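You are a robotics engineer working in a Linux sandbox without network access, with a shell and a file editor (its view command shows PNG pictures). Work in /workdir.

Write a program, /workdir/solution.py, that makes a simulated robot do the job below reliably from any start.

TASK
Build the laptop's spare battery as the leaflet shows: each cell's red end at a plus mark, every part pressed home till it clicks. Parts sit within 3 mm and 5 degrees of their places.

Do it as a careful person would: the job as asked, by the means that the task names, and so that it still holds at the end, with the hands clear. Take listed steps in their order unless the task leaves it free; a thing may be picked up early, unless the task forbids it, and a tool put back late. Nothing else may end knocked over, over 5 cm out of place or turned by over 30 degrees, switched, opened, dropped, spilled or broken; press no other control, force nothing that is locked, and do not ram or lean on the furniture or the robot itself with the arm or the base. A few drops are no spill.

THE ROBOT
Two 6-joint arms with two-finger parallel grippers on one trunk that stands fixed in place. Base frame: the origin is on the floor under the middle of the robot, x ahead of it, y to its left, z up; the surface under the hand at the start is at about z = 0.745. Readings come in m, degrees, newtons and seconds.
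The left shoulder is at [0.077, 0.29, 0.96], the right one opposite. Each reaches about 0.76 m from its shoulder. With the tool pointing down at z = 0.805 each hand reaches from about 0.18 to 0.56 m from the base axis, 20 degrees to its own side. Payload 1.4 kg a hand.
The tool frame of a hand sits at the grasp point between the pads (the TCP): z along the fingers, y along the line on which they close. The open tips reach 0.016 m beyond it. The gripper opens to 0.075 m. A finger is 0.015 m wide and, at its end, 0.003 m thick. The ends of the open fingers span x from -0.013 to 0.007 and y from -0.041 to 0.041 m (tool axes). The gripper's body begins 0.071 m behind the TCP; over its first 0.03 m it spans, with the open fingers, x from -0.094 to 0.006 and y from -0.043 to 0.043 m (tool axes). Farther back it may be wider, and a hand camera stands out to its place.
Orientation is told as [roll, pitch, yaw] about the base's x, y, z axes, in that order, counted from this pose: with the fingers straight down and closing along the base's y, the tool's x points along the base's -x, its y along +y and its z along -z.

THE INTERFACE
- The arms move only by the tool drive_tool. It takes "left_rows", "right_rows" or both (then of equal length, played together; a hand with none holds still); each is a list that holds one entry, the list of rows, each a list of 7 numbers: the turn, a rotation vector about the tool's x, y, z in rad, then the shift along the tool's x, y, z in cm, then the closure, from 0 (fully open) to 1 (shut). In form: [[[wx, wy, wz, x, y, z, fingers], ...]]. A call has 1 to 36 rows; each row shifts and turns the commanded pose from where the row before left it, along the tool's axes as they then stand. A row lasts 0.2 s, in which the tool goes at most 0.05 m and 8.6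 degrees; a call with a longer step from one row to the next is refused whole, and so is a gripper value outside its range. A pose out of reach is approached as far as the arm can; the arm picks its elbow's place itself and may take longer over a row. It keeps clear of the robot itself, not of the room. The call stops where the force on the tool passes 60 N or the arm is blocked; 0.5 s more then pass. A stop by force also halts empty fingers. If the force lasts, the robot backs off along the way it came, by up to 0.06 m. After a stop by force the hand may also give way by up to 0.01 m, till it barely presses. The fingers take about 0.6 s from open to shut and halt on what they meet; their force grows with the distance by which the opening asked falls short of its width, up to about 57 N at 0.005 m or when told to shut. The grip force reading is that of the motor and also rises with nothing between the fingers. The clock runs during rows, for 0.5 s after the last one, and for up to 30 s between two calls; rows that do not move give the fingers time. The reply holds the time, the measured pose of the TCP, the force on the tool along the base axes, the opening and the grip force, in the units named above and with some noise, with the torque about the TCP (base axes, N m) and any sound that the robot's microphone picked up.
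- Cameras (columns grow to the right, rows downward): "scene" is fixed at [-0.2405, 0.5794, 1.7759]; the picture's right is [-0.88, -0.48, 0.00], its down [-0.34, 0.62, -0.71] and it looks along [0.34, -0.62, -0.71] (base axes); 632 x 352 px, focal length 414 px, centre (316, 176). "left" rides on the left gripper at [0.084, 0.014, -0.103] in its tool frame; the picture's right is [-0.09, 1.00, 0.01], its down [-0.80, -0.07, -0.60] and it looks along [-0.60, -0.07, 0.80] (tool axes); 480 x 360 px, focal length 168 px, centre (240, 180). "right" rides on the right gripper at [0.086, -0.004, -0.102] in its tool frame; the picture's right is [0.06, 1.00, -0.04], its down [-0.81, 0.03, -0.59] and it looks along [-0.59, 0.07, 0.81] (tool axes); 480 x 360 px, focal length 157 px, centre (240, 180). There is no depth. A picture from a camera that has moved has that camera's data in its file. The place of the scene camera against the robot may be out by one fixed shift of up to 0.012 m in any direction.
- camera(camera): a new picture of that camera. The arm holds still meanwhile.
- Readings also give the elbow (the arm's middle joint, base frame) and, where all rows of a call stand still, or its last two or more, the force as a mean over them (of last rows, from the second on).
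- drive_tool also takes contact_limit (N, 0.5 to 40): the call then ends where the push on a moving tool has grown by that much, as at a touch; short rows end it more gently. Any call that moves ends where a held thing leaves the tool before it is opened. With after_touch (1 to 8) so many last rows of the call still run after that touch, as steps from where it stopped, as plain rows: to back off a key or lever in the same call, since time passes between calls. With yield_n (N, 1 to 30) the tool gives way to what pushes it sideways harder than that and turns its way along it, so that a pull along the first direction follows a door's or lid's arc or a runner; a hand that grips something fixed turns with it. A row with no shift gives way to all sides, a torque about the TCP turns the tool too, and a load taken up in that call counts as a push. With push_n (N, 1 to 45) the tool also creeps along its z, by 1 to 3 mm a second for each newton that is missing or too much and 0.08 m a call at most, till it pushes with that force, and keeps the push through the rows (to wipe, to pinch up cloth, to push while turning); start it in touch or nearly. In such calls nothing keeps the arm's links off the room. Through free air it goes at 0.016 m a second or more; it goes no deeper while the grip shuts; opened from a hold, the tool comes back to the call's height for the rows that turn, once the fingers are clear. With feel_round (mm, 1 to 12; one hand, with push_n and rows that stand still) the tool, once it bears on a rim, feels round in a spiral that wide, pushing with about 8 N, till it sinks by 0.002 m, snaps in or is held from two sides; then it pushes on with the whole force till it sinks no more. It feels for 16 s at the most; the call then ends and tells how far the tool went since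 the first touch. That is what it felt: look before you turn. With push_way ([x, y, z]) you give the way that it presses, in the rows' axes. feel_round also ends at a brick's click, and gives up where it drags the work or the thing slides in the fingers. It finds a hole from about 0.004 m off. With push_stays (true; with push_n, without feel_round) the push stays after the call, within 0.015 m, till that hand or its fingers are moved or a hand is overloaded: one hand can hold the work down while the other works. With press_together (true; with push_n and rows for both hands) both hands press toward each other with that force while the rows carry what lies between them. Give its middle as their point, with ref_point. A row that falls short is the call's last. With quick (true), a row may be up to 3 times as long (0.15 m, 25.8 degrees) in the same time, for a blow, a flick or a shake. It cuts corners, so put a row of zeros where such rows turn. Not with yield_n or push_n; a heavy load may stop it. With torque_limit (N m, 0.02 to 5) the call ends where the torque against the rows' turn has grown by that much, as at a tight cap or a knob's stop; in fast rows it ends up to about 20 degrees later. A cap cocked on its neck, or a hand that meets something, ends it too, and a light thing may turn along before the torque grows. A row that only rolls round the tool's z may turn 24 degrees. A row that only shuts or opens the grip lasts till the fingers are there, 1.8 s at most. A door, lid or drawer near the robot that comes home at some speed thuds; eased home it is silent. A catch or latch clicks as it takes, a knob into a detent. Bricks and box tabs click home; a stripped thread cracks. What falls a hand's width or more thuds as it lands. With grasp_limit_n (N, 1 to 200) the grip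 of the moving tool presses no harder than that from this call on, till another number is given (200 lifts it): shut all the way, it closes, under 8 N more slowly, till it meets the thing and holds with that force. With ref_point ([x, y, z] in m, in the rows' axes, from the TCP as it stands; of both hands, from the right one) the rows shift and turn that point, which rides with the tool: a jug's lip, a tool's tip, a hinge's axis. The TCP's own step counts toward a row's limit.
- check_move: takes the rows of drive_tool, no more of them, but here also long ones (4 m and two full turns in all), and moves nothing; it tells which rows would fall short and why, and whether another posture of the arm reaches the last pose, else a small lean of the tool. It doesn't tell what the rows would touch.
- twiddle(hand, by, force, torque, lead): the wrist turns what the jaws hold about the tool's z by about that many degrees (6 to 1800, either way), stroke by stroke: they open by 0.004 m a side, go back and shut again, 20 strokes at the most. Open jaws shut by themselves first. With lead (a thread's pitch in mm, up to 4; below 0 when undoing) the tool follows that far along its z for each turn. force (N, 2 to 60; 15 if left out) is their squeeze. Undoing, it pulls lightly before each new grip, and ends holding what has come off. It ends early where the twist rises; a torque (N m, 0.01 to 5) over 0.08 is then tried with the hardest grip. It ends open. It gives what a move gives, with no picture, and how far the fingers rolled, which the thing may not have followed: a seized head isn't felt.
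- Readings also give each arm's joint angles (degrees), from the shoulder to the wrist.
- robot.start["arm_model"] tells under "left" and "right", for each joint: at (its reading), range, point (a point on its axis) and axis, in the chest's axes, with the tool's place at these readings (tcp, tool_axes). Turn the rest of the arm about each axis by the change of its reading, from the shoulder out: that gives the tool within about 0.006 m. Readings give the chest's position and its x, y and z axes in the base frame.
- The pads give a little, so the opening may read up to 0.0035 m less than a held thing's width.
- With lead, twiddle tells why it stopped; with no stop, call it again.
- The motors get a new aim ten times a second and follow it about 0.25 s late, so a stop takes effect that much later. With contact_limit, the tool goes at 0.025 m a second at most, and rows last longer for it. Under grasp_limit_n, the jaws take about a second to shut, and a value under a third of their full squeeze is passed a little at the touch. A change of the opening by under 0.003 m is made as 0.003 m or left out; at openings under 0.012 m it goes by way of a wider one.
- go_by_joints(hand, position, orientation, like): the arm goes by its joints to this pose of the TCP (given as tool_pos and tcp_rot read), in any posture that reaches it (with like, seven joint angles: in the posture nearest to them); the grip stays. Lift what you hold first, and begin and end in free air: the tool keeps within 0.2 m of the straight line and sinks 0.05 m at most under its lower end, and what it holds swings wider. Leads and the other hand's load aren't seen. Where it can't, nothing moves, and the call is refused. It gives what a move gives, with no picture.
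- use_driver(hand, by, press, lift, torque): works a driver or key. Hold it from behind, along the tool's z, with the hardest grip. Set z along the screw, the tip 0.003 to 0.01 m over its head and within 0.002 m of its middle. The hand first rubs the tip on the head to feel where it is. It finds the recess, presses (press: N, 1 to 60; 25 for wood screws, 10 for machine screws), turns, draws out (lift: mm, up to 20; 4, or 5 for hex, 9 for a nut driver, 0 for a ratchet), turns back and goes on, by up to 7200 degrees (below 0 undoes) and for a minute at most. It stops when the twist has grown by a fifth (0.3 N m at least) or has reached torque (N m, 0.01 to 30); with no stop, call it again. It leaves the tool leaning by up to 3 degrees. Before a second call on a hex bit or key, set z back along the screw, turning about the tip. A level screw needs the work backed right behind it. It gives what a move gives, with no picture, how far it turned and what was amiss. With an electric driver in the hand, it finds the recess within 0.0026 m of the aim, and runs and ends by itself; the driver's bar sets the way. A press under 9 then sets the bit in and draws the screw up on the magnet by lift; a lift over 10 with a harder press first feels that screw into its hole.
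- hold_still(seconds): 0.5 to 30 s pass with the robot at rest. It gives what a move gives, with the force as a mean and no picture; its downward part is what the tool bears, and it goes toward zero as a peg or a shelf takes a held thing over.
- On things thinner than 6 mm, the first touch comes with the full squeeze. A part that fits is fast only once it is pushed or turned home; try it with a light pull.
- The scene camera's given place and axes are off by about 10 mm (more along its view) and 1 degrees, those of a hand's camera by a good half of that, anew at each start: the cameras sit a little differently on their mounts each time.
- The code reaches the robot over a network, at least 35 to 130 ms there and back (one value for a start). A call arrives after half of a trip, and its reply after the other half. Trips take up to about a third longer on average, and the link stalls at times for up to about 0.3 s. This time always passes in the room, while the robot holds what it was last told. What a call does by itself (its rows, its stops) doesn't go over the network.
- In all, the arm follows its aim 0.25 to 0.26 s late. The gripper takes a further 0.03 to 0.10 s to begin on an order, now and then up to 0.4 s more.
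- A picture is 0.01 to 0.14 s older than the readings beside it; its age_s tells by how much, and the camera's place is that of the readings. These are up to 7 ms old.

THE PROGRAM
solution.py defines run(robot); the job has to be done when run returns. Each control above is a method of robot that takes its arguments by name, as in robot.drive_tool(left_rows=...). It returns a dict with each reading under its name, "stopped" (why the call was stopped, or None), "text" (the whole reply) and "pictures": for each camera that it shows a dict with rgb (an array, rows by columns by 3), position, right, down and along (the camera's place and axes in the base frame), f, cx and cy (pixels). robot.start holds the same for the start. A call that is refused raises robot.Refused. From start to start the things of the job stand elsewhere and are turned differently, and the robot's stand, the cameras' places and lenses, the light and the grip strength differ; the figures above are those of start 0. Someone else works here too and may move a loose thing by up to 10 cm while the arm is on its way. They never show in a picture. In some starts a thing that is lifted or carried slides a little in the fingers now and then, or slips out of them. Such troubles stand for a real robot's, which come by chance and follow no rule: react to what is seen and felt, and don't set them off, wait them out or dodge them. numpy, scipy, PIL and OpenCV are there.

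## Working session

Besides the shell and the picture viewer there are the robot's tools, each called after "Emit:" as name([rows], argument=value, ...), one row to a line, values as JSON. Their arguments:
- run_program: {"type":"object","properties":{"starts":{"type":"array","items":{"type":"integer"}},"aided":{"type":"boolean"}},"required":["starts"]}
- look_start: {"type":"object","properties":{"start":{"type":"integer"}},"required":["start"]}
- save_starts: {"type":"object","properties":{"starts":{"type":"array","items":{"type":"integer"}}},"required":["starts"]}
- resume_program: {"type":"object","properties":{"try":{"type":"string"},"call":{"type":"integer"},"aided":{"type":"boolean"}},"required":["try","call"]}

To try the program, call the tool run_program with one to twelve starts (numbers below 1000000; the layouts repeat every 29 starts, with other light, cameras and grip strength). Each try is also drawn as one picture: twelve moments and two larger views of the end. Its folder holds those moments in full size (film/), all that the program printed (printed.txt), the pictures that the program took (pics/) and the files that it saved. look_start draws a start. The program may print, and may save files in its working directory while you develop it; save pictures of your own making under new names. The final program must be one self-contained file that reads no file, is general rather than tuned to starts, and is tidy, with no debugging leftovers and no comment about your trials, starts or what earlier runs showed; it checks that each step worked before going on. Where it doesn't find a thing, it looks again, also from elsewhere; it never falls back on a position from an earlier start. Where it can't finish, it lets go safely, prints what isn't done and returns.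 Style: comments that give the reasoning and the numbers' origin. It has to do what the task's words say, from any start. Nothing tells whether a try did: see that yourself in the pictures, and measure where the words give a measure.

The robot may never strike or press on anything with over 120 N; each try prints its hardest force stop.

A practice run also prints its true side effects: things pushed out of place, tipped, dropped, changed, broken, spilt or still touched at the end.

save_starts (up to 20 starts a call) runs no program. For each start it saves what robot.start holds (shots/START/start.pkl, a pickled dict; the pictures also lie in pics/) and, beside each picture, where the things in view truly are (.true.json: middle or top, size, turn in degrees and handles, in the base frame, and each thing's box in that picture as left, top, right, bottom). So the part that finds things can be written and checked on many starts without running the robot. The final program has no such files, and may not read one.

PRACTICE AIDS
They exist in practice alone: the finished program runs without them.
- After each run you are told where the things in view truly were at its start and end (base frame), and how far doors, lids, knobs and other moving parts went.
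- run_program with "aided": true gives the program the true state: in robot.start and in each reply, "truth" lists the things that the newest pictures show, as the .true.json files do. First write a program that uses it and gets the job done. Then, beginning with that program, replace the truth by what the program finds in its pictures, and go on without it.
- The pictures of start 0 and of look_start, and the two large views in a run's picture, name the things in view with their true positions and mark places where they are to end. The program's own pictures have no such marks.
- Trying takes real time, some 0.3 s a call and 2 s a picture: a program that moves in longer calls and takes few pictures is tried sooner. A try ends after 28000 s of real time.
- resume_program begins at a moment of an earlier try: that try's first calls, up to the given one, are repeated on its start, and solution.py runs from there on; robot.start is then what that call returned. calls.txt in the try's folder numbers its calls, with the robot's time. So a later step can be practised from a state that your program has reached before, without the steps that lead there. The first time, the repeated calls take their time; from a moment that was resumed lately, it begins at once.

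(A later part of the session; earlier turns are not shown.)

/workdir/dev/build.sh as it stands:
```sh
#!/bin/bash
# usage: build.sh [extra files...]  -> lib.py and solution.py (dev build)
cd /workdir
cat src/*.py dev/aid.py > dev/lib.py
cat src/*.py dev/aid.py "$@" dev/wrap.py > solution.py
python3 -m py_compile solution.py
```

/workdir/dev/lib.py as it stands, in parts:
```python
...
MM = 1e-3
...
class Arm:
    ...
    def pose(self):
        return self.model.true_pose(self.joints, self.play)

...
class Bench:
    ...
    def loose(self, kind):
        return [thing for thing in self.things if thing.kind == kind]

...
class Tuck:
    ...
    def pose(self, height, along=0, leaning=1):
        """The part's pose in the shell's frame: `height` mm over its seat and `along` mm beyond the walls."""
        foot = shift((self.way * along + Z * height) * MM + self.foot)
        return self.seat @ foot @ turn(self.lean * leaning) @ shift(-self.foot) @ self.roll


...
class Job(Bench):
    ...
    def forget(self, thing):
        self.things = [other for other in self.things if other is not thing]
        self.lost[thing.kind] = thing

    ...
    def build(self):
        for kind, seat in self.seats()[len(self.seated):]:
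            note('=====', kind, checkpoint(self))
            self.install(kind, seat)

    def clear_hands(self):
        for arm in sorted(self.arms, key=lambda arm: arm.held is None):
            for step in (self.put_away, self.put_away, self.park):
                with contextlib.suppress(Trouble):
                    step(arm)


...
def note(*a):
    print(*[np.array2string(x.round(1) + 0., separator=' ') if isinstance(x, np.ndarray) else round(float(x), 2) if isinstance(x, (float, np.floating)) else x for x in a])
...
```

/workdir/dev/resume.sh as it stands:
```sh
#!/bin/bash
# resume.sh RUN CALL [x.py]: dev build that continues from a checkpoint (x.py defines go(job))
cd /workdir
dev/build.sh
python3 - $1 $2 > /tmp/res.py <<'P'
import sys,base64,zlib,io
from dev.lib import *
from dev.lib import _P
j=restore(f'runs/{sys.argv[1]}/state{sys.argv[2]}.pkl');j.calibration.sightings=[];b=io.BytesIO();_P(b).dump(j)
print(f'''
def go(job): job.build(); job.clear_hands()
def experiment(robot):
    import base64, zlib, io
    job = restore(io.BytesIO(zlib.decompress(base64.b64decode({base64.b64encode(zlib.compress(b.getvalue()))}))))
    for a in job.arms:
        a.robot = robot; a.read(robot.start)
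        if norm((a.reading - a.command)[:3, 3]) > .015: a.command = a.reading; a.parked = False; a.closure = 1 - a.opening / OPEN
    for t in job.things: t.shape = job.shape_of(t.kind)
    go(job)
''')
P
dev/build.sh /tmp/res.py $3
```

```bash
cd /workdir && cat src/60_find.py src/30_vision.py
```

```text
# ---------------------------------------------------------------- finding things

SOLIDS = {'shell': shell_solids, 'cell': cell_solids, 'guard board': guard_solids,
          'connector': connector_solids, 'lid': lid_solids}


# The marks that tell which way round each kind lies, and the material that they are on.
MARKS = {'shell': (RED, BLACK), 'cell': (RED, PURPLE), 'guard board': (GOLD, GREEN),
         'connector': (SLOT, CREAM), 'lid': (WHITE, BLACK)}
# The directions in each part that can point up when it lies at rest; on its side, the guard
# board leans on the edge of its can.
UPS = {'cell': [Z], 'lid': [Z], 'connector': [Z, X, -X, Y, -Y, -Z],
       'guard board': [Z, .974 * X - .225 * Z, -.974 * X - .225 * Z, -Z]}


class Thing:
    """A part of the kit, with its believed pose and the doubt about that."""

    def __init__(self, kind, shape, pose, cov=None):
        self.kind, self.shape, self.pose = kind, shape, pose
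        self.cov = doubt(pose, (1, 1, 3), 3) if cov is None else cov

    def resting(self, up, place, yaw):
        """Its pose when it lies on a level surface at the place, with that direction up."""
        side = X if abs(up[1]) > .5 else Y
        pose = turn(yaw * Z) @ frame([np.cross(side, up), side, up], 0)
        return shift(place - Z * carry(pose, self.shape.points)[:, 2].min()) @ pose


def features(view):
    """Per pixel: log green, log red, how purple, red and green it is, and 1 where no finger hides it."""
    logs = np.log(view.rgb + 8)
    red, green, blue = (logs - .5 * np.median(logs[::4, ::4], (0, 1))).transpose(2, 0, 1)  # halves the colour cast
    hues = [5 * (np.minimum(red, blue) - green - .05), 3 * (red - np.maximum(green, blue) - .4),
            1.5 * (green - np.maximum(red, blue))]
    free = np.ones(view.rgb.shape[:2], 'f4')
    for _, corners, _ in view.fingers.solids:
        cv2.fillConvexPoly(free, cv2.convexHull(view.pixels(carry(view.tool, corners)).astype('i4')), 0)
    free[int(view.pixels(carry(view.tool, -.04 * Z))[1]):] = 0
    free = cv2.erode(free, np.ones((7, 7)))
    return np.dstack([green, red, *np.clip(hues, 0, 1), free]).astype('f4') * free[..., None]


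LIGHT, WARM, PURPLISH, REDDISH, GREENISH = range(5)


def shell_likeness(mean):
    body = mean(LIGHT, (-120, 120), (-22, 22))
    sides = np.minimum(mean(LIGHT, (-120, 120), (30, 46)), mean(LIGHT, (-120, 120), (-46, -30)))
    ends = np.fmin(mean(LIGHT, (132, 150), (-22, 22)), mean(LIGHT, (-150, -132), (-22, 22)))
    return .7 * sides + .3 * ends - body + sum(mean(hue, (-120, 120), (-22, 22)) for hue in (REDDISH, PURPLISH))


def lid_likeness(mean):
    label, plain = mean(WARM, (-84, 24), (-16, 16)), mean(WARM, (32, 96), (-24, 24))
    rims = np.fmax(mean(WARM, (-84, 24), (20, 26)), mean(WARM, (-84, 24), (-26, -20)))
    sides = np.fmin(mean(LIGHT, (32, 120), (38, 50)), mean(LIGHT, (32, 120), (-50, -38)))
    dark = np.fmax(np.maximum(plain, rims), mean(WARM, (-122, -92), (-24, 24)))
    return label - dark + .5 * (sides - mean(LIGHT, (32, 96), (-24, 24)))


def cell_likeness(mean):
    body = np.minimum(mean(PURPLISH, (-30, -5), (-7, 7)), mean(PURPLISH, (-5, 20), (-7, 7)))
    beside = mean(PURPLISH, (-30, 20), (12, 16)) + mean(PURPLISH, (-30, 20), (-16, -12))
    return body * (.4 + .6 * mean(REDDISH, (24, 32), (-6, 6))) - .15 * beside


def contrasts(mean, feature, half, away):
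    """By how much a small square exceeds each of four patches round it."""
    near = -half, half
    around = [mean(feature, *box) for far in (about(away, 4), about(-away, 4)) for box in ((near, far), (far, near))]
    return mean(feature, near, near) - around


def guard_likeness(mean):
    return np.fmin.reduce(contrasts(mean, GREENISH, 3, 19))


def connector_likeness(mean):
    """On all sides it is brighter and redder than the board.  Far brighter counts no more: that is white on black."""
    warm, light = (contrasts(mean, feature, 7, 24) for feature in (WARM, LIGHT))
    return np.tanh(6 * np.fmin.reduce(warm)) * np.nansum(1 + np.tanh(4 * (warm - light)), 0)


# For each kind: its likeness in a top view, the least that counts, mm to a pixel, the headings
# tried, and the height over the board (mm) at which its look is sharpest.
LOOKS = {'shell': (shell_likeness, .15, 4, range(0, 180, 4), 9),
         'lid': (lid_likeness, .3, 3, range(0, 360, 5), 18),
         'cell': (cell_likeness, .2, 2.5, range(0, 360, 10), 10),
         'guard board': (guard_likeness, .1, 2, (0,), 2),
         'connector': (connector_likeness, 1, 2, (0,), 10)}


def sweep(view, kind, board, scale):
    """Likely places of a kind of thing in a top view of the picture, the best first, as level poses."""
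    likeness, least, pixel, headings, height = LOOKS[kind]
    image, found = features(view), []
    line = np.arange(-.36, .36, pixel * MM * scale, dtype='f4')
    grid = np.dstack([*np.meshgrid(line, line), np.zeros((len(line),) * 2, 'f4')])
    ahead = view.camera[:3, 3] + .15 * view.camera[:3, 2]
    for angle in headings:
        plane = shift([*ahead[:2], board + height * MM * scale]) @ turn(angle * DEG * Z)
        pixels = view.pixels(carry(plane, grid))
        top = np.dstack([view.colours(pixels, half) for half in np.split(image, 2, 2)]) * view.inside(pixels)[..., None]

        def mean(feature, xs, ys):
            """The feature's mean over a rectangle (mm) laid at each spot; NaN if it's mostly unseen."""
            size = [max(1, round((b - a) / pixel)) | 1 for a, b in (xs, ys)]
            total, seen = cv2.blur(top[..., feature], size), cv2.blur(top[..., 5], size)
            middle = [-round(sum(span) / 2 / pixel) for span in (ys, xs)]
            return np.roll(total / np.where(seen > .5, seen, np.nan), middle, (0, 1))

        score = np.nan_to_num(likeness(mean))
        for spot in np.argwhere((score > least) & (score == cv2.dilate(score, np.ones((7, 7))))):
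            found.append((score[tuple(spot)], plane @ shift(grid[tuple(spot)])))
    places = []
    for _, pose in sorted(found, key=lambda item: -item[0])[:400]:
        if all(apart(pose, other) > (.05 if kind in ('shell', 'lid') else .016) for other in places):
            places.append(pose)
    return places


# ---------------------------------------------------------------- fitting shapes to pictures

class View:
    """One picture of a hand camera, with the arm's state when it was taken."""

    def __init__(self, arm, picture):
        self.arm, self.joints, self.play = arm, arm.joints, arm.play
        self.rgb, self.focal = picture['rgb'].astype('f4'), picture['f']
        self.centre = np.array([picture['cx'], picture['cy']]) - .5
        self.fingers = Shape(finger_solids(arm.opening))
        self.place()

    def place(self):
        """Take the poses of tool and camera from the arm's present calibration."""
        self.tool = self.arm.model.true_pose(self.joints, self.play)
        self.camera = self.tool @ self.arm.model.mount
        self.inward = inverse(self.camera)

    def pixels(self, points):
        seen = carry(self.inward, points)
        return seen[..., :2] / np.maximum(seen[..., 2:], MM) * self.focal + self.centre

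    def rays(self, pixels):
        """Base directions through the pixels, of unit depth."""
        return (pixels - self.centre) / self.focal @ self.camera[:3, :2].T + self.camera[:3, 2]

    def inside(self, pixels):
        return (abs(pixels - self.centre) < self.centre - 4).all(-1)

    def colours(self, pixels, image=None):
        """Interpolated colours at a 2-D array of pixels."""
        return cv2.remap(self.rgb if image is None else image, pixels.astype('f4'), None,
                         cv2.INTER_LINEAR, borderMode=cv2.BORDER_REPLICATE)

    def trace(self, scene, pixels):
        """Depth, material, normal and owner of what the pixels show of the (shape, pose) list."""
        flat = pixels.reshape(-1, 2)
        rays, (columns, rows) = self.rays(flat), flat.T.copy()
        depth, normal = np.full(len(flat), 9.), np.zeros((len(flat), 3))
        material, owner = np.full(len(flat), GROUND), np.full(len(flat), -1)
        for number, (shape, pose) in enumerate([*scene, (self.fingers, self.tool)]):
            eye = carry(inverse(pose), self.camera[:3, 3])
            for planes, corners, stuff in shape.solids:
                box = self.pixels(carry(pose, corners))
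                low, high = box.min(0), box.max(0)
                i = np.flatnonzero((columns > low[0]) & (columns < high[0]) & (rows > low[1]) & (rows < high[1]))
                if len(i):
                    normals = planes[:, :3] @ pose[:3, :3].T
                    slope = rays[i] @ normals.T + 1e-12
                    meets = -(planes[:, :3] @ eye + planes[:, 3]) / slope
                    entries = np.where(slope < 0, meets, 0)
                    entry = entries.max(1)
                    hit = (entry > 0) & (entry < np.minimum(np.where(slope > 0, meets, 9).min(1), depth[i]))
                    i = i[hit]
                    depth[i], material[i], owner[i] = entry[hit], stuff, number
                    normal[i] = normals[entries[hit].argmax(1)]
        return [a.reshape(pixels.shape[:-1] + a.shape[1:]) for a in (depth, material, normal, owner)]


class Outline:
    """The edge points of a shape that a view should show, and how the colour changes across each."""

    def __init__(self, view, shape, pose, others=()):
        self.view, self.pose = view, pose
        eye = carry(inverse(pose), view.camera[:3, 3])
        facing = np.einsum('nkj,nj->nk', shape.normals, eye - shape.points) > 0
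        smooth = (shape.normals[:, 0] * shape.normals[:, 1]).sum(1) > .9
        pixels = view.pixels(carry(pose, shape.points))
        keep = facing.any(1) & ~(smooth & facing.all(1)) & view.inside(pixels)
        points, pixels = shape.points[keep], pixels[keep]
        along = view.pixels(carry(pose, points + shape.along[keep] * shape.gap)) - pixels
        spacing = norm(along, axis=1) + 1e-9
        across = along[:, ::-1] * (-1, 1) / spacing[:, None]

        # An edge is of use if nothing hides it and no edge as strong runs within 1.5 px of it.
        probes = pixels + np.array([-1.5, -.15, .15, 1.5])[:, None, None] * across
        depth, material, normal, owner = view.trace([(shape, pose), *others], probes)
        before, after = material[1], material[2]
        step = (np.diff(view.rays(probes) * depth[..., None], axis=0) * normal[1:]).sum(2)
        folded = (normal[1:] * normal[:-1]).sum(2) < .7
        rank = np.where(material[1:] != material[:-1], 1 + (np.maximum(material[1:], material[:-1]) >= GREEN),
                        (folded | (abs(step) > MM)) & np.isin(material[1:], (BLACK, CAN, CREAM)))
        keep = (rank[1] > np.maximum(rank[0], rank[2])) & (owner[1:3] == 0).any(0)
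        keep &= depth[1:3].min(0) > carry(view.inward @ pose, points)[:, 2] - 3 * MM
        lesser, greater = np.minimum(before, after), np.maximum(before, after)
        keep &= (lesser != BLACK) | (greater != FINGER)

        # The dark green is brighter than black, and a pocket's floor is darker than its rim.  A fold
        # may go either way, as the light falls.
        change = KEYS[greater] + .6 * KEYS[WHITE] * ((lesser == BLACK) & (greater == GREEN))[:, None]
        change *= np.sign(after - before)[:, None]
        rim = (before == after) & ~folded[1]
        change[rim] = KEYS[WHITE] * np.sign(step[1, rim, None])
        self.points, self.pixels, self.across, self.change = points[keep], pixels[keep], across[keep], change[keep]
        self.weight = np.minimum(1, spacing[keep])  # no more than one vote to a pixel
        self.signed = self.change.any(1)
        self.usable = self.weight.sum() > 12

    def contrast(self, before, after):
        """How much pairs of colours (..., point, RGB) differ as expected: in levels, and for their brightness."""
        levels = np.where(self.signed, ((after - before) * self.change).sum(-1), .6 * norm(after - before, axis=-1))
        return levels, levels * 160 / ((after + before).mean(-1) + 30)

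    def scores(self, steps):
        """How well the picture bears the outline out after each of the steps, up to 1."""
        moved = self.points @ Rotation.from_rotvec(steps[:, :3]).as_matrix().transpose(0, 2, 1) + steps[:, None, 3:]
        pixels = self.view.pixels(carry(self.pose, moved))
        strength = self.contrast(*[self.view.colours(pixels + side * self.across) for side in (-1.5, 1.5)])[1]
        return strength / (abs(strength) + 15) @ self.weight / self.weight.sum()

    def thin_out(self, count):
        keep = np.random.default_rng(0).permutation(len(self.points))[:count]
        for name in ('points', 'pixels', 'across', 'change', 'weight', 'signed'):
            setattr(self, name, getattr(self, name)[keep])

    def edges(self, reach):
        """The picture's edge within `reach` px of each point, to a fraction of a pixel, and its weight."""
        offsets = np.arange(-reach - 1.5, reach + 1.6, .5)
        line = self.pixels + offsets[:, None, None] * self.across
        profile = np.mean([self.view.colours(line + k * self.across[:, ::-1] * (1, -1)) for k in (-.8, 0, .8)], 0)
        slope, strength = self.contrast((profile[1:-3] + profile[:-4]) / 2, (profile[4:] + profile[3:-1]) / 2)
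        left, peak, right, strength, offsets = slope[:-2], slope[1:-1], slope[2:], strength[1:-1], offsets[3:-3]
        merit = (peak > left) * (peak >= right) * (strength > 3) * np.sqrt(abs(strength))
        merit = merit * np.exp(-.7 * (offsets[:, None] / reach)**2)
        best = merit.argmax(0), np.arange(len(self.points))
        left, peak, right = left[best], peak[best], right[best]
        offset = offsets[best[0]] + np.clip(.25 * (left - right) / np.minimum(left - 2 * peak + right, -1e-6), -1, 1)
        weight = np.clip(strength[best] / 20, 0, 1) * (merit[best] > 0) * self.weight
        return self.pixels + offset[:, None] * self.across, weight


def seek(view, shape, pose, cov, others=(), tries=1500):
    """Coarse match: sample poses from the doubt, then ever closer round the best.  Gives (score, pose)."""
    outline = Outline(view, shape, pose, others)
    if not outline.usable:
        return 0, pose
    outline.thin_out(160)
    random, root, best = np.random.default_rng(0), np.linalg.cholesky(cov), np.zeros((1, 6))
    for width, count in ((1, tries), (.35, tries // 3), (.15, tries // 4), (.06, tries // 6)):
        draws = np.vstack([best, best[np.arange(count) % len(best)] + width * random.normal(size=(count, 6))])
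        scores = outline.scores(draws @ root.T) - .002 * (draws**2).sum(1)
        best = draws[np.argsort(-scores)[:6]]
    return scores.max(), stepped(pose, root @ best[0])


class Fit:
    """Fine match: the pose that lays the outline on the picture's edges, given a guess and its doubt.

    `share` is the part of the outline that was found, `information` what the picture alone tells.
    """

    EDGE_ERROR = 1.2  # px; edges are found to 0.3 px, but some 15 neighbours share each error

    def __init__(self, view, shape, guess, cov, others=(), first=None, reaches=(4, 3, 2, 1.5)):
        self.pose = guess if first is None else first
        self.share, self.cov, self.information = 0, cov, np.zeros((6, 6))
        trust = np.linalg.inv(cov)
        for reach in reaches:
            outline = Outline(view, shape, self.pose, others)
            if not outline.usable:
                return
            edges, weight = outline.edges(reach)
            for _ in range(4):
                local = view.inward @ self.pose
                seen = carry(local, outline.points)
                miss = ((edges - view.pixels(carry(self.pose, outline.points))) * outline.across).sum(1)
                pull = np.c_[outline.across, -(outline.across * seen[:, :2]).sum(1) / seen[:, 2]]
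                pull = pull * view.focal / seen[:, 2:] @ local[:3, :3]
                slope = np.c_[np.cross(outline.points, pull), pull]
                weighted = slope.T * weight / (1 + (miss / (.3 * reach))**2) / self.EDGE_ERROR**2
                self.information = weighted @ slope
                self.cov = np.linalg.inv(self.information + trust)
                self.pose = stepped(self.pose, self.cov @ (weighted @ miss + trust @ step_between(self.pose, guess)))
        self.share = outline.weight[(weight > 0) & (abs(miss) < .8)].sum() / outline.weight.sum()


def marks_match(view, shape, pose, mark, base, others=()):
    """Correlation of the picture with the marks (slots, pads, label) that the pose puts on the base material."""
    box = view.pixels(carry(pose, shape.corners))
    low, high = np.clip([box.min(0), box.max(0) + 1], 0, 2 * view.centre).astype(int)
    if (high - low).min() < 4:
        return 0
    step = max(.5, norm(high - low) / 200)
    fine = np.dstack(np.meshgrid(*[np.arange(a, b, step) for a, b in zip(low, high)]))
    _, material, normal, owner = view.trace([(shape, pose), *others], fine)
    expected = cv2.GaussianBlur(((material == mark) & (owner == 0)).astype('f4'), (0, 0), 1.5)
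    both = np.dstack([expected, np.log(view.colours(fine) + 15) @ KEYS[mark]])
    pairs = [np.zeros((1, 2))]
    for axis in range(3):  # each face has its own brightness, and shadows: take out the local mean
        face = (abs(normal @ pose[:3, :3]).argmax(2) == axis) & np.isin(material, (mark, base)) & (owner == 0)
        face = cv2.morphologyEx(face.astype('f4'), cv2.MORPH_CLOSE, np.ones((3, 3)))
        face = cv2.erode(face, np.ones((5, 5)), borderValue=0) > 0
        total = cv2.GaussianBlur(np.dstack([both, face]) * face[..., None], (0, 0), norm(face.shape) / 10)[face]
        pairs.append(both[face] - total[:, :2] / total[:, 2:])
    expected, seen = np.vstack(pairs).T
    return expected @ seen / (norm(expected) + .5) / (norm(seen) + 1e-6)
```

```bash
cd /workdir && cat src/50_arm.py; sed -n 1,120p src/20_shapes.py
```

```text
# ---------------------------------------------------------------- moving an arm

OPEN = .075


@functools.lru_cache(64)
def hand_points(opening):
    """Points in tool axes that outline the fingers, the gripper's body and the camera."""
    fingers = [(x, side * (opening / MM / 2 + y), z) for z, near, thick, far in FINGER_SECTIONS
               for x, y in ((near, 0), (near, thick), ((near + far) / 2, thick / 2), (far, 0)) for side in (1, -1)]
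    wide = max(45, opening / MM / 2 + 24)  # the fingers' slides stand out when they are open
    body = block((-94, -44, 6), (-wide, -15, 15, wide), (-71,), FINGER)[0]
    camera = block((60, 115), (-35, 0, 35), (-125, -85), FINGER)[0]
    return np.vstack([fingers, body, camera]) * MM


class Arm:
    """Drives one arm to true poses.  Rows add up on the commanded pose, so that is tracked here."""

    def __init__(self, robot, side):
        self.robot, self.side, self.sign = robot, side, 1 if side == 'left' else -1
        self.command = self.read_pose(robot.start)
        self.model = ArmModel(self.sign, inverse(self.command) @ self.told_camera(robot.start['pictures'][side]))
        self.joints, self.play, self.closure = self.model.backward(self.command), 0., 0.
        self.clicks, self.parked, self.astray = 0, False, False
        self.held = self.grip = self.hold = None  # the thing in the fingers, the grip on it, its pose in tool axes
        self.read(robot.start)

    def read_pose(self, reply):
        axes = Rotation.from_euler('xyz', reply[self.side + '_tcp_rot'], degrees=True).as_matrix()
        return frame(axes, reply[self.side + '_tool_pos']) @ FINGERS_DOWN

    @staticmethod
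    def told_camera(picture):
        axes = Rotation.from_matrix(np.c_[picture['right'], picture['down'], picture['along']])
        return frame(axes.as_matrix(), picture['position'])

    def follow(self, reading):
        joints = self.model.backward(reading)
        self.play = np.clip(self.play + (joints[0] - self.joints[0]) / (.12 * DEG), -1, 1)
        self.reading, self.joints = reading, joints

    def read(self, reply):
        self.follow(self.read_pose(reply))
        self.opening, self.posture = reply[self.side + '_grip_width'], reply[self.side + '_joint angles']
        self.force = np.array(reply[self.side + '_contact_force'])
        heard = str(reply.get('heard'))  # a part snaps as it goes home and pops if it comes loose again
        self.clicks += ('snap' in heard or 'click' in heard) - ('pop' in heard)

    @property
    def pose(self):
        return self.model.true_pose(self.joints, self.play)

    def outline(self, pose, opening=None):
        """Points round the hand and its load, with the tool at that pose."""
        load = carry(self.hold, self.held.shape.corners) if self.held else np.zeros((0, 3))
        return carry(pose, np.vstack([hand_points(round(opening or self.opening, 3)), load]))

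    def body_gap(self, pose, opening=None):
        """Millimetres to spare toward the beam that carries the arms, and their bases, as mapped with check_move."""
        points = self.outline(pose, opening)
        if points[:, 0].min() < .22:  # the robot keeps its readings 35 mm off; the true hand may come a little nearer
            points = np.vstack([points + 12 * MM * X, self.outline(self.model.reading_for(pose), opening)])
        points[:, 1] = abs(points[:, 1])
        beam = norm(np.maximum(points - (.13, .44, .86), 0), axis=1) - .035
        base = norm(points[:, :2] - (.06, .3), axis=1) - .08
        return np.min([beam, base, points[:, 0] - .11]) / MM

    def look(self):
        picture = self.robot.camera(camera=self.side)['pictures'][self.side]
        self.follow(self.told_camera(picture) @ inverse(self.model.told_mount))
        if self.held:
            self.held.pose = self.pose @ self.hold
        return View(self, picture)

    def drive(self, commands, **options):
        """Play commanded poses, one to a row where a row (8.6 degrees, 0.05 m) is long enough."""
        path = [self.command]
        for command in map(self.model.within_limits, commands):
            path += straight(path[-1], command, 8.5 * DEG, .049)
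        for first in range(0, len(path) - 1, 36):
            poses = path[first:first + 37]
            rows = [[*(step_between(a, b) * (1, 1, 1, 100, 100, 100)).tolist(), self.closure]
                    for a, b in zip(poses, poses[1:])]
            try:
                reply = self.robot.drive_tool(**{self.side + '_rows': [rows]}, **options)
            except self.robot.Refused as refusal:
                raise Trouble(str(refusal))
            self.read(reply)
            self.command = poses[-1]
            if reply['stopped'] or 'short by' in reply['text']:
                self.reset_command()
                if reply['stopped'] or norm(step_between(self.reading, path[-1])[3:]) > .03:
                    raise Trouble((reply['stopped'] or f'the {self.side} arm could not reach').split(';')[0])
                return

    def reset_command(self):
        """After a stop or a shortfall the robot's own command is unknown.  A move by joints sets it afresh."""
        self.command, self.astray = self.model.within_limits(self.reading), True
        angles = Rotation.from_matrix((self.command @ FINGERS_DOWN)[:3, :3]).as_euler('xyz', degrees=True)
        with contextlib.suppress(self.robot.Refused):
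            reply = self.robot.go_by_joints(hand=self.side, position=self.command[:3, 3].tolist(),
                                            orientation=angles.tolist(), like=list(self.posture))
            self.read(reply)
            self.astray = bool(reply['stopped'])
        note('  reset', self.astray, self.force)

    def line(self, goal):
        self.drive(straight(self.command, self.model.reading_for(goal), 8 * DEG, .015))

    def nudge(self, by, twist=np.zeros(3), pace=.004):
        """Shift and turn from the present command, in base axes, by `pace` metres to a row."""
        self.drive(straight(self.command, shift(by) @ turned(self.command, twist), 8 * DEG, pace))

    def steer(self, goal, touch=4):
        """One closed-loop step: never upward, nor downward against `touch` N (free air reads up to 2 N).

        The joints move in jerks of about 1 mm, hence the low gain.
        """
        pose = self.pose
        twist, by = step_between(pose, goal).reshape(2, 3) @ pose[:3, :3].T
        self.nudge(by * (.6, .6, by[2] < 0 and self.force[2] < touch), twist * .6)

    def descend(self, goal, heights):
        """Come down on the goal in steps; going one way, the joints stay on one side of their friction."""
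        for height in heights:
            self.steer(raised(goal, height))

    def settle(self, goal, within):
        """Steer until the tool is no more than `within` mm beside the goal, and about as low."""
        for _ in range(8):
            if apart(self.pose, goal) > within * MM or self.pose[2, 3] > goal[2, 3] + MM:
                self.steer(goal)

    def lower(self, goal):
        """Go down along the vertical through the goal till something stops the tool; it then bears a few newtons."""
        heights = [self.pose[2, 3]]
        while len(heights) < 4 or heights[-4] - heights[-1] > 1.5 * MM:
            self.steer(raised(goal, (heights[-1] - goal[2, 3]) / MM - 3), 12)
            heights.append(self.pose[2, 3])
            if self.force[2] > 6 and heights[-2] - heights[-1] < MM or heights[-1] < goal[2, 3] - 6 * MM:
                return
        for _ in range(4):
            if self.force[2] < 3.5:  # stretched out, the arm gives 4 mm for each newton
                self.nudge(-5 * MM * Z)

    def push(self, newtons, aside=0):
        """From a touch, press down, and with a force `aside`."""
        start, lead = self.model.backward(self.command), self.model.lead(self.joints, aside - newtons * Z)
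        end = self.joints + lead * min(1, self.model.MOST_LEAD / abs(lead).max())
        count = int(abs(end - start).max() / (1.5 * DEG)) + 2
        shares = np.minimum(1, np.arange(1, count + 4) / count)  # the last rows give the force time to build up
        self.drive([self.model.forward(start + (end - start) * share)[0] for share in shares])

    def ease_off(self):
        """End a push without pulling, which could undo a catch.  The links spring back, so it takes some rounds."""
        for _ in range(3):
            self.push(2)
            if self.force[2] < 5:
                break

    def level(self, goal):
        """Turn about the fingertips to the goal's axes, bearing down as before."""
        for _ in range(2):
            twist = self.pose[:3, :3] @ step_between(self.pose, goal)[:3]
            self.nudge(-np.cross(twist, TIP * self.pose[:3, 2]), twist, pace=.0005)

    def withdraw(self, millimetres, way=Z):
        """Rise until the tool has truly risen: the joints give about 8 mm before they turn back."""
        if self.force[2] > 3:
            self.ease_off()
        top = self.pose[2, 3] + millimetres * MM
        for _ in range(10):
            if top - self.pose[2, 3] < 2 * MM:
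                return
            self.nudge(way * max(top - self.pose[2, 3], 4 * MM), pace=.008)
        raise Trouble(f'the {self.side} hand does not rise')

    def creep_up(self, millimetres):
        top = self.pose[2, 3] + millimetres * MM
        for _ in range(12):
            if self.pose[2, 3] < top:
                self.nudge(1.5 * MM * Z)

    def swing(self, goal, room):
        """Go through free air on an arc round the shoulder, so that the wrist turns the way it can.

        Where `room(pose)` falls below zero on the way, the arc is drawn toward the middle of the reach.
        """
        def polar(pose):
            offset = pose[:3, 3] - self.model.base
            yaw = heading(np.cross(pose[:3, 1], Z))
            lean = step_between(turn(yaw * Z), pose @ FINGERS_DOWN)[:3]
            return np.r_[heading(offset), norm(offset[:2]), offset[2], wrapped(yaw - heading(offset)), lean]

        def on_arc(share, pull):
            around, out, up, yaw, *lean = start + (end - start) * share
            out += pull * min(1, 4 * share, 4 - 4 * share) * (.36 - out)
            return (shift(self.model.base) @ turn(around * Z) @ shift((out, 0, up))
                    @ turn(yaw * Z) @ turn(np.array(lean)) @ FINGERS_DOWN)

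        if self.astray:
            self.reset_command()
        start, end = polar(self.command), polar(self.model.reading_for(goal))
        arcs = {pull: [on_arc(share, pull) for share in np.linspace(0, 1, 21)] for pull in (0, .3, .6, 1)}
        pull = max(arcs, key=lambda pull: min(0, *map(room, arcs[pull][2:-2])))
        steps = np.array([step_between(a, b) for a, b in zip(arcs[pull], arcs[pull][1:])])
        rows = len(steps) * max(norm(steps[:, :3], axis=1).max() / (7.5 * DEG), norm(steps[:, 3:], axis=1).max() / .035)
        speeds = np.r_[.3, .7, np.ones(int(rows)), .7, .3, 0]
        self.drive([on_arc(share, pull) for share in np.cumsum(speeds) / speeds.sum()])

    def set_opening(self, opening, **options):
        closure = float(np.clip(1 - opening / OPEN, 0, 1))
        if closure != self.closure:
            self.closure = closure
            self.drive([self.command] * 4, **options)


# ---------------------------------------------------------------- shapes
# All sizes were measured in close-up pictures and hold for a shell 248 mm long.  The whole kit
# is larger or smaller by one common factor, which the calibration finds.

# Each material has a key: the direction in RGB along which it stands out from those listed
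# before it.  Keys of coloured materials nearly sum to zero, so shadows hardly affect them.  The
# can mirrors the room and may have any colour.
GROUND, CAN, BLACK, FINGER, PALE, WHITE, CREAM, SLOT, GREEN, GOLD, PURPLE, RED = range(12)
KEYS = np.array([(0, 0, 0), (0, 0, 0), (-.6, -1, -.75), (-1, -1, -1), (1, 1, 1), (1, 1, 1),
                 (1, .2, .3), (-1, -1, -1), (-1, 1, -.8), (1, -.5, 0), (.5, -1, .6), (1, -.6, -.6)])
KEYS /= norm(KEYS, axis=1, keepdims=True) + 1e-12

BAY, ROW_Y = 69.2, 12.57
TAB_X = -122.6 + BAY * np.arange(4)  # the contact tabs; a cell lies between two of them


def block(xs, ys, zs, material):
    return np.array(list(itertools.product(xs, ys, zs)), float), material


def about(middle, half):
    return middle - half, middle + half


def rod(sections, material):
    angles = np.arange(24) * 15 * DEG
    return np.array([(x, radius * np.cos(a), radius * np.sin(a)) for x, radius in sections for a in angles]), material


def cell_bays():
    """Middles of the cells' bays in the shell, in the leaflet's order: the far row comes first."""
    return [((a + b) / 2, y) for y in (ROW_Y, -ROW_Y) for a, b in zip(TAB_X, TAB_X[1:])]


def shell_solids(plus_ends=(1,) * 6):
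    """Origin under its middle, x toward the connector.  plus_ends: where each bay's plus mark is."""
    wall, across, end = (0, 11), (-24, 24), TAB_X[3]
    black = [((-124, 124), (-24.9, 24.9), (0, 2.4)), ((-124, end), (-3.15, 3.15), wall),
             ((105.2, 107.7), across, wall), ((86.4, 105.2), (-20.4, 20.4), (0, 5.5)),
             ((122.6, 124), (-11.4, 11.4), (0, 4.7))]
    black += [(about(x, 1.5), across, wall) for x in TAB_X]
    for xs, inner in (((-124, end), 22), ((end, 107.7), 20.4), ((107.7, 124), 11.4)):
        black += [(xs, (side * inner, side * 24.9), wall) for side in (1, -1)]
    solids = [block(*sizes, BLACK) for sizes in black]
    for x, y in itertools.product(TAB_X, (ROW_Y, -ROW_Y)):  # a tab's sides mirror the dark floor
        solids += [block(about(x, 1.5), about(y, 6), (11, 15.4), BLACK),
                   block(about(x, 1.6), about(y, 6), (15.4, 16.2), PALE)]
    for (x, y), way in zip(cell_bays(), plus_ends):
        solids += [block(about(x + 24 * way, 6.2), about(y, 1.5), (2, 2.45), RED),
                   block(about(x + 24 * way, 1.5), about(y, 6.2), (2, 2.45), RED),
                   block(about(x - 25 * way, 5.2), about(y, 1.5), (2, 2.45), WHITE)]
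    return solids


def cell_solids():
    """The parts have their origins in their middles, and the shell's axes once they are seated."""
    return [rod([(-32.1, 8.1), (-32, 8.1)], GROUND),  # the bare minus end mirrors the board
            rod([(-32, 8.1), (-31.3, 9.1), (22.3, 9.1)], PURPLE), rod([(22.3, 9.1), (32.6, 9.1)], RED)]


def guard_solids():
    pads = [block(about(x, 1.3), about(y, 1.3), (-6, -5.6), GOLD) for x, y in ((-2, 14.6), (1.7, 15.8), (3, 10.8))]
    can = block((-6, 6), (-9.8, 9.8), (-5.65, 7.1), CAN)
    return [block((-8.95, 8.95), (-20, 20), (-7.3, -5.65), GREEN), can, *pads]


def connector_solids():
    slots = [block((1, 7.2), about(y, .5), (-3, 8.9), SLOT) for y in 3 * np.arange(-2.5, 3)]
    return [block((-7.15, 7.15), (-11, 11), (-8.85, 8.85), CREAM), *slots]


def lid_solids():
    """Its label looks the same either way round, so only the arrow is of the marks' white."""
    arrow = [(x, y, z) for x, y in ((99.3, 9.4), (99.3, -9.4), (118.4, 0)) for z in (8, 8.8)]
    return [block((-126.75, 126.75), (-27.65, 27.65), (-8.7, 8.7), BLACK),
            block((-86, 25.8), (-18.5, 18.5), (8, 8.8), PALE), (np.array(arrow), WHITE)]


TIP = 16 * MM  # from the TCP to the fingertips
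# Sections of a finger in tool axes: z, x of the edge toward the camera, thickness, x of the other edge.
FINGER_SECTIONS = [(16, 4.1, 1.8, -4.1), (12.6, 8.1, 2, -7.5), (3.6, 6.8, 4.6, -15.7), (-8.4, 6.2, 6.9, -23.4),
                   (-22.4, 7.8, 10.8, -32.3), (-36.4, 7.1, 17.5, -41.2), (-50.4, 7.4, 23, -49.6)]


def finger_solids(opening):
    solids = []
    for side in (1, -1):
        rings = [[(near + 1, 0, z), (near, thick, z), (far + 1, 1.5, z), (far, 0, z)]
                 for z, near, thick, far in FINGER_SECTIONS]
        rings = (np.array(rings) + Y * opening / MM / 2) * (1, side, 1)
        solids += [(np.vstack(pair), FINGER) for pair in zip(rings, rings[1:])]
    return solids


class Shape:
    """A union of convex solids, with sample points every `gap` mm along their edges."""

    def __init__(self, solids, scale=1., gap=1.):
        self.solids, points, along, normals = [], [], [], []
        for corners, material in solids:
            hull = ConvexHull(corners)
            planes = hull.equations.round(5) + 0.
            self.solids.append((np.unique(planes, axis=0) * (1, 1, 1, scale * MM), corners * scale * MM, material))
            for (i, k), j in np.ndenumerate(hull.neighbors):
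                a, b = corners[np.delete(hull.simplices[i], k)]
                if j > i and planes[i, :3] @ planes[j, :3] < .9999 and norm(b - a) > 1.5:
                    count = max(1, int(norm(b - a) / gap))
                    points += [a + (b - a) * (n + .5) / count for n in range(count)]
                    along += [(b - a) / norm(b - a)] * count
                    normals += [planes[[i, j], :3]] * count
        self.points, self.along, self.normals = np.array(points) * scale * MM, np.array(along), np.array(normals)
        self.low, self.high = self.points.min(0), self.points.max(0)
        self.corners = np.array(list(itertools.product(*zip(self.low, self.high))))
        self.scale, self.gap = scale, gap * MM

    def distance(self, points):
        """About how far the nearest of the points (in the shape's frame) lies outside."""
        return min((points @ planes[:, :3].T + planes[:, 3]).max(1).min() for planes, _, _ in self.solids)
```

```bash
cd /workdir && cat dev/aid.py dev/wrap.py dev/pm.py; grep "=====" runs/056_start139/log.txt; sed -n '/===== connector/,/===== lid/p' runs/056_start139/log.txt | cut -c1-200 | head -60; cat dev/x8.py dev/x_sync.py
```

```text
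# ======== aided helpers
import pickle
NAMES = {'battery cell': 'cell', 'guard board': 'guard board', 'battery connector': 'connector', 'battery lid': 'lid', 'battery shell': 'shell'}
U = np.repeat([DEG, MM], 3)
ROBOT = None
def note(*a):
    print(*[np.array2string(x.round(1) + 0., separator=' ') if isinstance(x, np.ndarray) else round(float(x), 2) if isinstance(x, (float, np.floating)) else x for x in a])
def true_of(kind, near):
    T = [t for t in ROBOT.last.get('truth', []) if NAMES.get(t['name']) == kind]
    return min(T, key=lambda t: norm(np.array(t['centre']) - near[:3, 3])) if T else None
def tell(job, thing, local):
    sh = ROBOT and true_of('shell', job.shell.pose)
    if not sh: return ''
    W = shift(np.array(sh['centre']) - Z * 8.75 * job.unit) @ turn(sh['yaw'] * DEG * Z) @ local
    t = true_of(thing.kind, W)
    if not t: return ''
    return 'TRUE %s yaw %d tilt %d sh %d %d' % ((carry(inverse(W), t['centre']) / MM).round(1), t['yaw'] - sh['yaw'], t['tilt'], sh['centre'][2] * 1000, sh['tilt'])
class _P(pickle.Pickler):
    def persistent_id(s, o):
        if o is ROBOT and o is not None: return 'ROBOT'
        return o.__name__ if isinstance(o, type) and globals().get(o.__name__) is o else None
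class _UP(pickle.Unpickler):
    def persistent_load(s, n): return globals()[n]
JOB = None
def checkpoint(job):
    global JOB; JOB = job
    s = job.calibration.sightings
    if job.seated: job.calibration.sightings = []
    _P(open('state%d.pkl' % ROBOT.n, 'wb')).dump(job)
    job.calibration.sightings = s
    return 'call %d t %d' % (ROBOT.n, ROBOT.last.get('time', 0))
def restore(f): return _UP(open(f, 'rb') if isinstance(f, str) else f).load()


# ======== development wrapper
import pickle, time, traceback, builtins
np.set_printoptions(suppress=True, linewidth=200)
_LOG = []
_show = builtins.print
def print(*a, **k): _show(*a, **k, file=open('log.txt', 'a'))
class _Proxy:
    def __init__(s, r): s.r = r; s.start = r.start; s.Refused = r.Refused; s.n = 0; s.last = r.start; _LOG.append(('start', {}, r.start))
    def __getattr__(s, name):
        def call(**k):
            r = getattr(s.r, name)(**k); s.n += 1; _LOG.append((name, k, r)); s.last = r
            ex = [l for l in r['text'].split('\n') if l and not l.startswith(('left_', 'right_', 'time', 'chest', 'stops so far')) and 'allow a turn' not in l]
            if ex and name != 'camera': print('   [%d]' % s.n, ex)
            return r
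        return call
_look = Arm.look
def _look2(s):
    v = _look(s); v.n = s.robot.n; _LOG.append(('view', dict(n=v.n, side=s.side, joints=v.joints, play=v.play, opening=s.opening, errors=s.model.errors.copy()), None)); return v
Arm.look = _look2
_fit = Fit.__init__
def _fit2(s, view, shape, guess, cov, others=(), *a, **k):
    _fit(s, view, shape, guess, cov, others, *a, **k)
    _LOG.append(('fit', dict(n=getattr(view, 'n', -1), size=(shape.high - shape.low) / shape.scale, scale=shape.scale, guess=guess, cov=cov, pose=s.pose, share=s.share, camera=view.camera, tool=view.tool, others=[((o.high - o.low) / o.scale, p) for o, p in others]), None))
Fit.__init__ = _fit2
_run = globals().get('experiment', run)
def run(robot):
    global ROBOT
    t = time.process_time(); ROBOT = _Proxy(robot)
    try: _run(ROBOT)
    except Exception: print('\n'.join(l for l in traceback.format_exc().split('\n') if '^^' not in l)[-600:]); _show(traceback.format_exc()[-120:])
    finally: pickle.dump(_LOG, open('log.pkl', 'wb')); print('cpu', round(time.process_time() - t), JOB and checkpoint(JOB))
import sys,glob,cv2,numpy as np
d='runs/'+sys.argv[1];a,b=map(int,sys.argv[2:4])
F=sorted(glob.glob(d+'/pics/*.png'),key=lambda f:int(f.split('/')[-1].split('_')[0]));F=[f for f in F if not f.split('/')[-1].startswith('000')]
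N=[l.split()[0] for l in open(d+'/calls.txt') if 'camera' in l];print(len(F),len(N))
ims=[]
for f,n in list(zip(F,N))[a:b or None]:
    im=cv2.resize(cv2.imread(f)[60:220,140:340],None,fx=1.35,fy=1.35,interpolation=cv2.INTER_CUBIC);cv2.putText(im,n,(3,16),0,.6,(255,255,255),2);ims.append(im)
while len(ims)%7: ims.append(ims[0]*0)
cv2.imwrite('v/a.png',np.vstack([np.hstack(ims[i:i+7]) for i in range(0,len(ims),7)]))
===== cell call 78 t 0
===== cell call 204 t 0
===== cell call 270 t 0
===== cell call 339 t 0
===== cell call 409 t 0
===== cell call 507 t 0
===== guard board call 596 t 0
===== connector call 645 t 0
===== lid call 750 t 0
===== connector call 645 t 0
PLAN connector 1.18 33.21 right [ 0.  0. -1.] -0.09 0 True
 watch 649 connector 0.89 0.34 [ 0.7  0.1  0.9 -0.1  0.5  0.3]
 watch 652 connector 0.86 0.54 [-0.3  0.   0.5 -0.7 -0.1  0. ]
  z 6.17
 grip 15.2 16.27 [ 0.2  0.  -0.4  0.5  0.1  0.7]
 held 662 0.67 0.67 0.8 0 [-0.1  0.   0.3  0.   0.  -0.2]
PLAN connector 5.52 19.82 right [ 0. -1.  0.] 33.0 0 True
 watch 677 connector 0.9 0.54 [ 0.2  0.   0.  -0.1 -0.6 -0.5]
 watch 680 connector 0.89 0.62 [-0.2  0.   0.  -0.2  0.4 -0.4]
  z 6.86
 grip 19.5 20.22 [ 0.2  0.4  0.5  0.5 -1.2  0.5]
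 held 687 0.84 0.86 0.86 0 [ 0.   0.1  0.   0.   0.  -0.2]
 identify 701 connector [13.8  9.4  9.1  9.1] [0. 0. 1.] [ 338.1 -166.6  765.9]
 identify 703 connector [30.8 20.8 19.1 18.6] [0. 0. 1.] [ 339.5 -165.8  764.8]
PLAN connector 0.6 3.93 right [ 0. -1.  0.] 0.65 0 False
 watch 706 connector 1.0 0.56 [-0.1 -0.1 -0.7  0.7 -0.4 -0.2]
 watch 709 connector 1.0 0.64 [ 0.   0.   0.2 -0.2  0.  -0.9]
  z 7.34
 grip 19.5 20.22 [-0.2  0.   0.1  0.4 -0.1 -1. ]
 held 716 0.71 0.71 0.71 0 [ 0.  -0.4  0.   0.1 -0.2  0.1]
 held 720 0.78 0.87 0.88 0 [ 0.  -0.2  0.   0.1  0.   0. ]
 watch 720 shell 0.71 0.83 [ 0.   0.   0.   1.9 -0.7  0.1]
 held 723 0.9 0.9 0.9 0 [0.  0.  0.  0.  0.  0.1]
 watch 723 shell 0.8 0.68 [ 0.   0.  -0.1  0.3  0.2 -0.1]
  over [-1.  1.  0.] [-10.1   2.6   0.2   2.5  -1.3  14.4] TRUE [ 3.1 -2.  14.7] yaw 0 tilt 11 sh 766 0
  dip 6.74 [ 2.9 -0.7  6.5] [-0.2  0.6  1.4] TRUE [ 3.1 -2.   7.7] yaw -1 tilt 10 sh 766 0
  drawn [-0.6  3.8  5.9] [-0.9 -1.5  0.8] TRUE [2.1 2.  6.7] yaw -1 tilt 11 sh 766 0
  low [-0.8  3.8  5. ] [-0.9 -0.4  6. ] TRUE [1.1 2.  6.7] yaw -1 tilt 10 sh 766 0
  level [ 0.   2.6 -0.2 -1.5  2.5  3.3] [-0.6 -2.   7.8] TRUE [2.1 1.  4.7] yaw 0 tilt 4 sh 766 0
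 held 740 1.0 1.0 1.0 0 [0. 0. 0. 0. 0. 0.]
 watch 740 shell 0.72 0.85 [ 0.   0.   0.8 -2.5  1.4  0.5]
  seen [ 0.   2.6 -0.9  0.7 -0.6  2.9] TRUE [2.1 1.  4.7] yaw 0 tilt 4 sh 766 0
  push 12 [-1.3 -4.2  9.7] TRUE [ 1.1 -0.   1.7] yaw 0 tilt 4 sh 766 0
   [742] ['heard: snap']
  push 22 [-0.9 -6.  23.6] TRUE [ 1.1 -0.   0.7] yaw 0 tilt 4 sh 765 0
 watch 750 shell 0.85 0.9 [ 0.   0.  -0.7 -0.6 -0.4  0.2]
===== lid call 750 t 0

def go(job):
    # force the widest off-centre fallback for the first plan
    kind, seat = job.seats()[len(job.seated)]
    if not job.loose(kind): job.search(kind)
    first = job.loose(kind)[0].pose.copy(); init, br = Grip.__init__, Job.best_roll
    def init2(s, *a): init(s, *a); s.aside = a[7] if len(a) > 7 else 0
    Grip.__init__ = init2
    Job.best_roll = lambda s, t, g, p: (np.inf, 0) if apart(p, first) < .012 and abs(g.aside) < .006 else br(s, t, g, p)
    job.install(kind, seat); job.clear_hands()
def experiment(robot):
    job = Job(robot); arm = job.arms[1]
    def show(tag): note(tag, (arm.model.backward(arm.command) - arm.joints) / DEG, step_between(arm.reading, arm.command) / U, arm.force)
    def probe(tag):
        d = []
        for dz, dy, sp in ((.05, .05, 20), (-.05, -.05, -20), (-.03, -.05, -20), (.03, .05, 20)):
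            arm.nudge(np.array([dz, dy, dz]), np.array([.5, .5, 1]) * sp * DEG, pace=.02); d.append((arm.model.backward(arm.command) - arm.joints) / DEG)
        note(tag, 'mean', np.mean(d, 0))
    def sync(pose):
        rot = Rotation.from_matrix((pose @ FINGERS_DOWN)[:3, :3]).as_euler('xyz', degrees=True)
        r = robot.go_by_joints(hand='right', position=pose[:3, 3].tolist(), orientation=rot.tolist())
        note(r['text'][-300:], r['time']); arm.read(r); arm.command = pose; show('synced')
    home = shift([.3, -.16, .88]) @ turn(20 * DEG * Y) @ FINGERS_DOWN
    arm.set_opening(0); arm.line(home); probe('clean')
    sync(home); probe('clean synced')
    arm.line(raised(home, -90)); arm.lower(raised(home, -130)); show('touch')
    try:
        for f in (12, 22, 32, 42, 52, 62, 72): arm.push(f); show(f)
    except Trouble as t: note(t)
    arm.withdraw(90); probe('after stop')
    note(robot.last['time'])
    sync(raised(arm.reading, 10)); probe('after sync')
    # out of reach
    r = robot.drive_tool(right_rows=[[[0, 0, 0, -4, 0, 0, 1]] * 12]); note(r['text'][-400:]); arm.read(r); note(arm.reading[:3, 3] / MM)
    r = robot.drive_tool(right_rows=[[[0, 0, 0, 4, 0, 0, 1]] * 5]); arm.read(r); note(arm.reading[:3, 3] / MM)
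    sync(raised(arm.reading, 10)); probe('after sync')
```

```bash
cd /workdir && cat dev/idb.py dev/idt.py; cat dev/show.py; ls runs/055_start139/pics | sed -n 160,190p
```

```text
import os;os.environ['OPENBLAS_NUM_THREADS']='1'
import sys,pickle
import dev.lib as lib
from dev.lib import *
cv2.setNumThreads(1)
var=sys.argv[1]
src=open('src/30_vision.py').read()
if var=='unsigned':
    src=src.replace("        change *= np.sign(after - before)[:, None]\n","        change *= np.sign(after - before)[:, None]\n        change[(lesser==GROUND)&(greater==CREAM)]=0\n")
if var=='hue':
    lib.KEYS[CREAM]=np.array([1,-.6,-.1])/1.17
V0=lib.View;exec(src,lib.__dict__);lib.View=V0
def match(v,sh,pose,cov,others):
    fits=[lib.Fit(v,sh,pose,cov,others,f) for f in (pose,lib.seek(v,sh,pose,cov,others)[1])]
    f=max(fits,key=lambda f:f.share);f.marks=lib.marks_match(v,sh,f.pose,SLOT,CREAM,others);return f
out=[]
for c in pickle.load(open('dev/idcases.pkl','rb')):
    sh=Shape(connector_solids(),c['scale']);s=Thing('connector',sh,np.eye(4));R=[]
    for v in c['views']: v.rgb=v.rgb.astype('f4')
    for up,a in itertools.product(UPS['connector'],range(0,360,30)):
        p=s.resting(up,c['spot'],a*DEG);cov=doubt(p,(2,2,10),(6,6,5))
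        f1=match(c['views'][0],sh,p,cov,c['others']);f2=match(c['views'][1],sh,f1.pose,f1.cov+doubt(p,.5,1.5),c['others'])
        R.append((f1.share,f1.marks,f2.share,f2.marks,f2.pose))
    out.append(R)
pickle.dump(out,open(f'dev/id_{var}.pkl','wb'))
from dev.show import *
run=sys.argv[1];L=load(run);job,V=views(L)
for n in map(int,sys.argv[2].split(',')):
    v=V[n];F=[e[1] for e in L if e[0]=='fit' and e[1]['n']==n and kind_of(e[1]['size'])=='connector']
    sh=Shape(connector_solids(),F[0]['scale']);R=[]
    for d in F:
        p=v.camera@inverse(d['camera'])@d['pose'];R.append((d['share']+marks_match(v,sh,p,SLOT,CREAM),d['share'],p,d['guess']))
    print(n,len(F),'guess',F[0]['guess'][:3,3]/MM,[t['centre'] for t in v.truth if 'connector' in t['name']])
    R.sort(key=lambda r:-r[0])
    for r in R[:3]+[r for r in R if r[2][2,0]>.9][:6]: print('  %.2f %.2f'%r[:2],r[2][2,:3],round(heading(r[2][:3,1])/DEG),r[2][:3,3]/MM)
"""python3 -m dev.show RUN  n1,n2..|all [zoom] [crop]  -> v/a.png overlays of the last fits on each picture"""
import os;os.environ['OPENBLAS_NUM_THREADS']='1'
import sys,pickle,glob,types
from dev.lib import *
from dev.mont import mont
np.set_printoptions(suppress=True,linewidth=200,precision=2)
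def load(run):
    global RUN;RUN=run
    return pickle.load(open(sorted(glob.glob(f'runs/{run}/log.pkl'))[-1],'rb'))
_K={k:(lambda s:s.high-s.low)(Shape(f())) for k,f in SOLIDS.items()}
def kind_of(size):
    k=min(_K,key=lambda k:norm(_K[k]-size));return k if norm(_K[k]-size)<.004 else 'shell' if size[0]>.2 else None
def calls(L): return [e for e in L if e[0] not in('view','fit')]
class Fake:
    def __init__(s,start): s.start=start
def views(L,job=None):
    job=job or (Job(Fake(L[0][2])) if len(L[0][2].get('pictures',()))==3 else restore(glob.glob(f'runs/{RUN}/state*.pkl')[0]));C=calls(L);out={}
    for e in L:
        if e[0]=='view':
            d=e[1];arm=job.arms[d['side']=='right'];arm.joints,arm.play,arm.opening=d['joints'],d['play'],d['opening'];arm.model.errors=d['errors'].copy()
            v=View(arm,C[d['n']][2]['pictures'][d['side']]);v.n=d['n'];v.truth=C[d['n']][2].get('truth');out[v.n]=v
    return job,out
def shape_at(kd,n,scale):
    S=[k for k in sorted(int(f.split('state')[1][:-4]) for f in glob.glob(f'runs/{RUN}/state*.pkl')) if k<=n]
    return restore(f'runs/{RUN}/state{S[-1]}.pkl').shape_of(kd) if S and kd=='shell' else Shape(SOLIDS[kd](),scale)
def overlay(v,items,k=2,box=None):
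    x0,y0,x1,y1=box or (0,0,480,270)
    im=cv2.resize(np.clip(v.rgb,0,255).astype('u1')[y0:y1,x0:x1],None,fx=k,fy=k,interpolation=cv2.INTER_CUBIC)
    for j,(sh,pose) in enumerate(items):
        o=Outline(v,sh,pose,items[:j]+items[j+1:])
        for x,y in (o.pixels-(x0,y0)+.5)*k-.5: cv2.circle(im,(int(round(x)),int(round(y))),0 if k<5 else 1,[(0,255,255),(255,255,0),(0,255,0)][j%3],-1)
    cv2.putText(im,str(getattr(v,'n','')),(3,16),0,.6,(255,255,255),2)
    return im
if __name__=='__main__':
    os.system('rm -f v/a.png');L=load(sys.argv[1]);job,V=views(L);k=float(sys.argv[3]) if len(sys.argv)>3 else 1
    ns=list(V) if sys.argv[2]=='all' else [n for n in V if any(int(a.split('-')[0])<=n<=int(a.split('-')[-1]) for a in sys.argv[2].split(','))]
    ims=[]
    for n in ns:
        v=V[n];it={}
        for e in L:
            if e[0]=='fit' and e[1]['n']==n and kind_of(e[1]['size']) and not os.environ.get('RAW'):
                d=e[1];kd=kind_of(d['size']);p=v.camera@inverse(d['camera'])@d['pose']
                if kd not in it or d['share']>=it[kd][2]-.03: it[kd]=(shape_at(kd,n,d['scale']),p,d['share'])
        box=tuple(map(int,sys.argv[4].split(','))) if len(sys.argv)>4 else None
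        ims.append(overlay(v,[a[:2] for a in it.values()],k,box))
    mont(ims,'v/a.png',max(1,min(len(ims),1950//ims[0].shape[1])),1,rot=False)
534_right.png
538_left.json
538_left.png
541_left.json
541_left.png
548_left.json
548_left.png
569_right.json
569_right.png
572_right.json
572_right.png
580_right.json
580_right.png
585_right.json
585_right.png
588_right.json
588_right.png
618_right.json
618_right.png
635_right.json
635_right.png
638_right.json
638_right.png
641_right.json
641_right.png
651_right.json
651_right.png
654_right.json
654_right.png
657_right.json
657_right.png
```

```bash
cd /workdir && cat > dev/x9.py <<'E'

def go(job):
    arm = job.arms[1]
    arm.parked = False
    thing = job.loose('connector')[0]
    thing.pose = arm.pose.copy()
    note('lost at', thing.pose[:3, 3] / MM)
    job.forget(thing)
    job.build(); job.clear_hands()
E
dev/resume.sh 056_start139 645 dev/x9.py && echo ok
```

```text
ok
```

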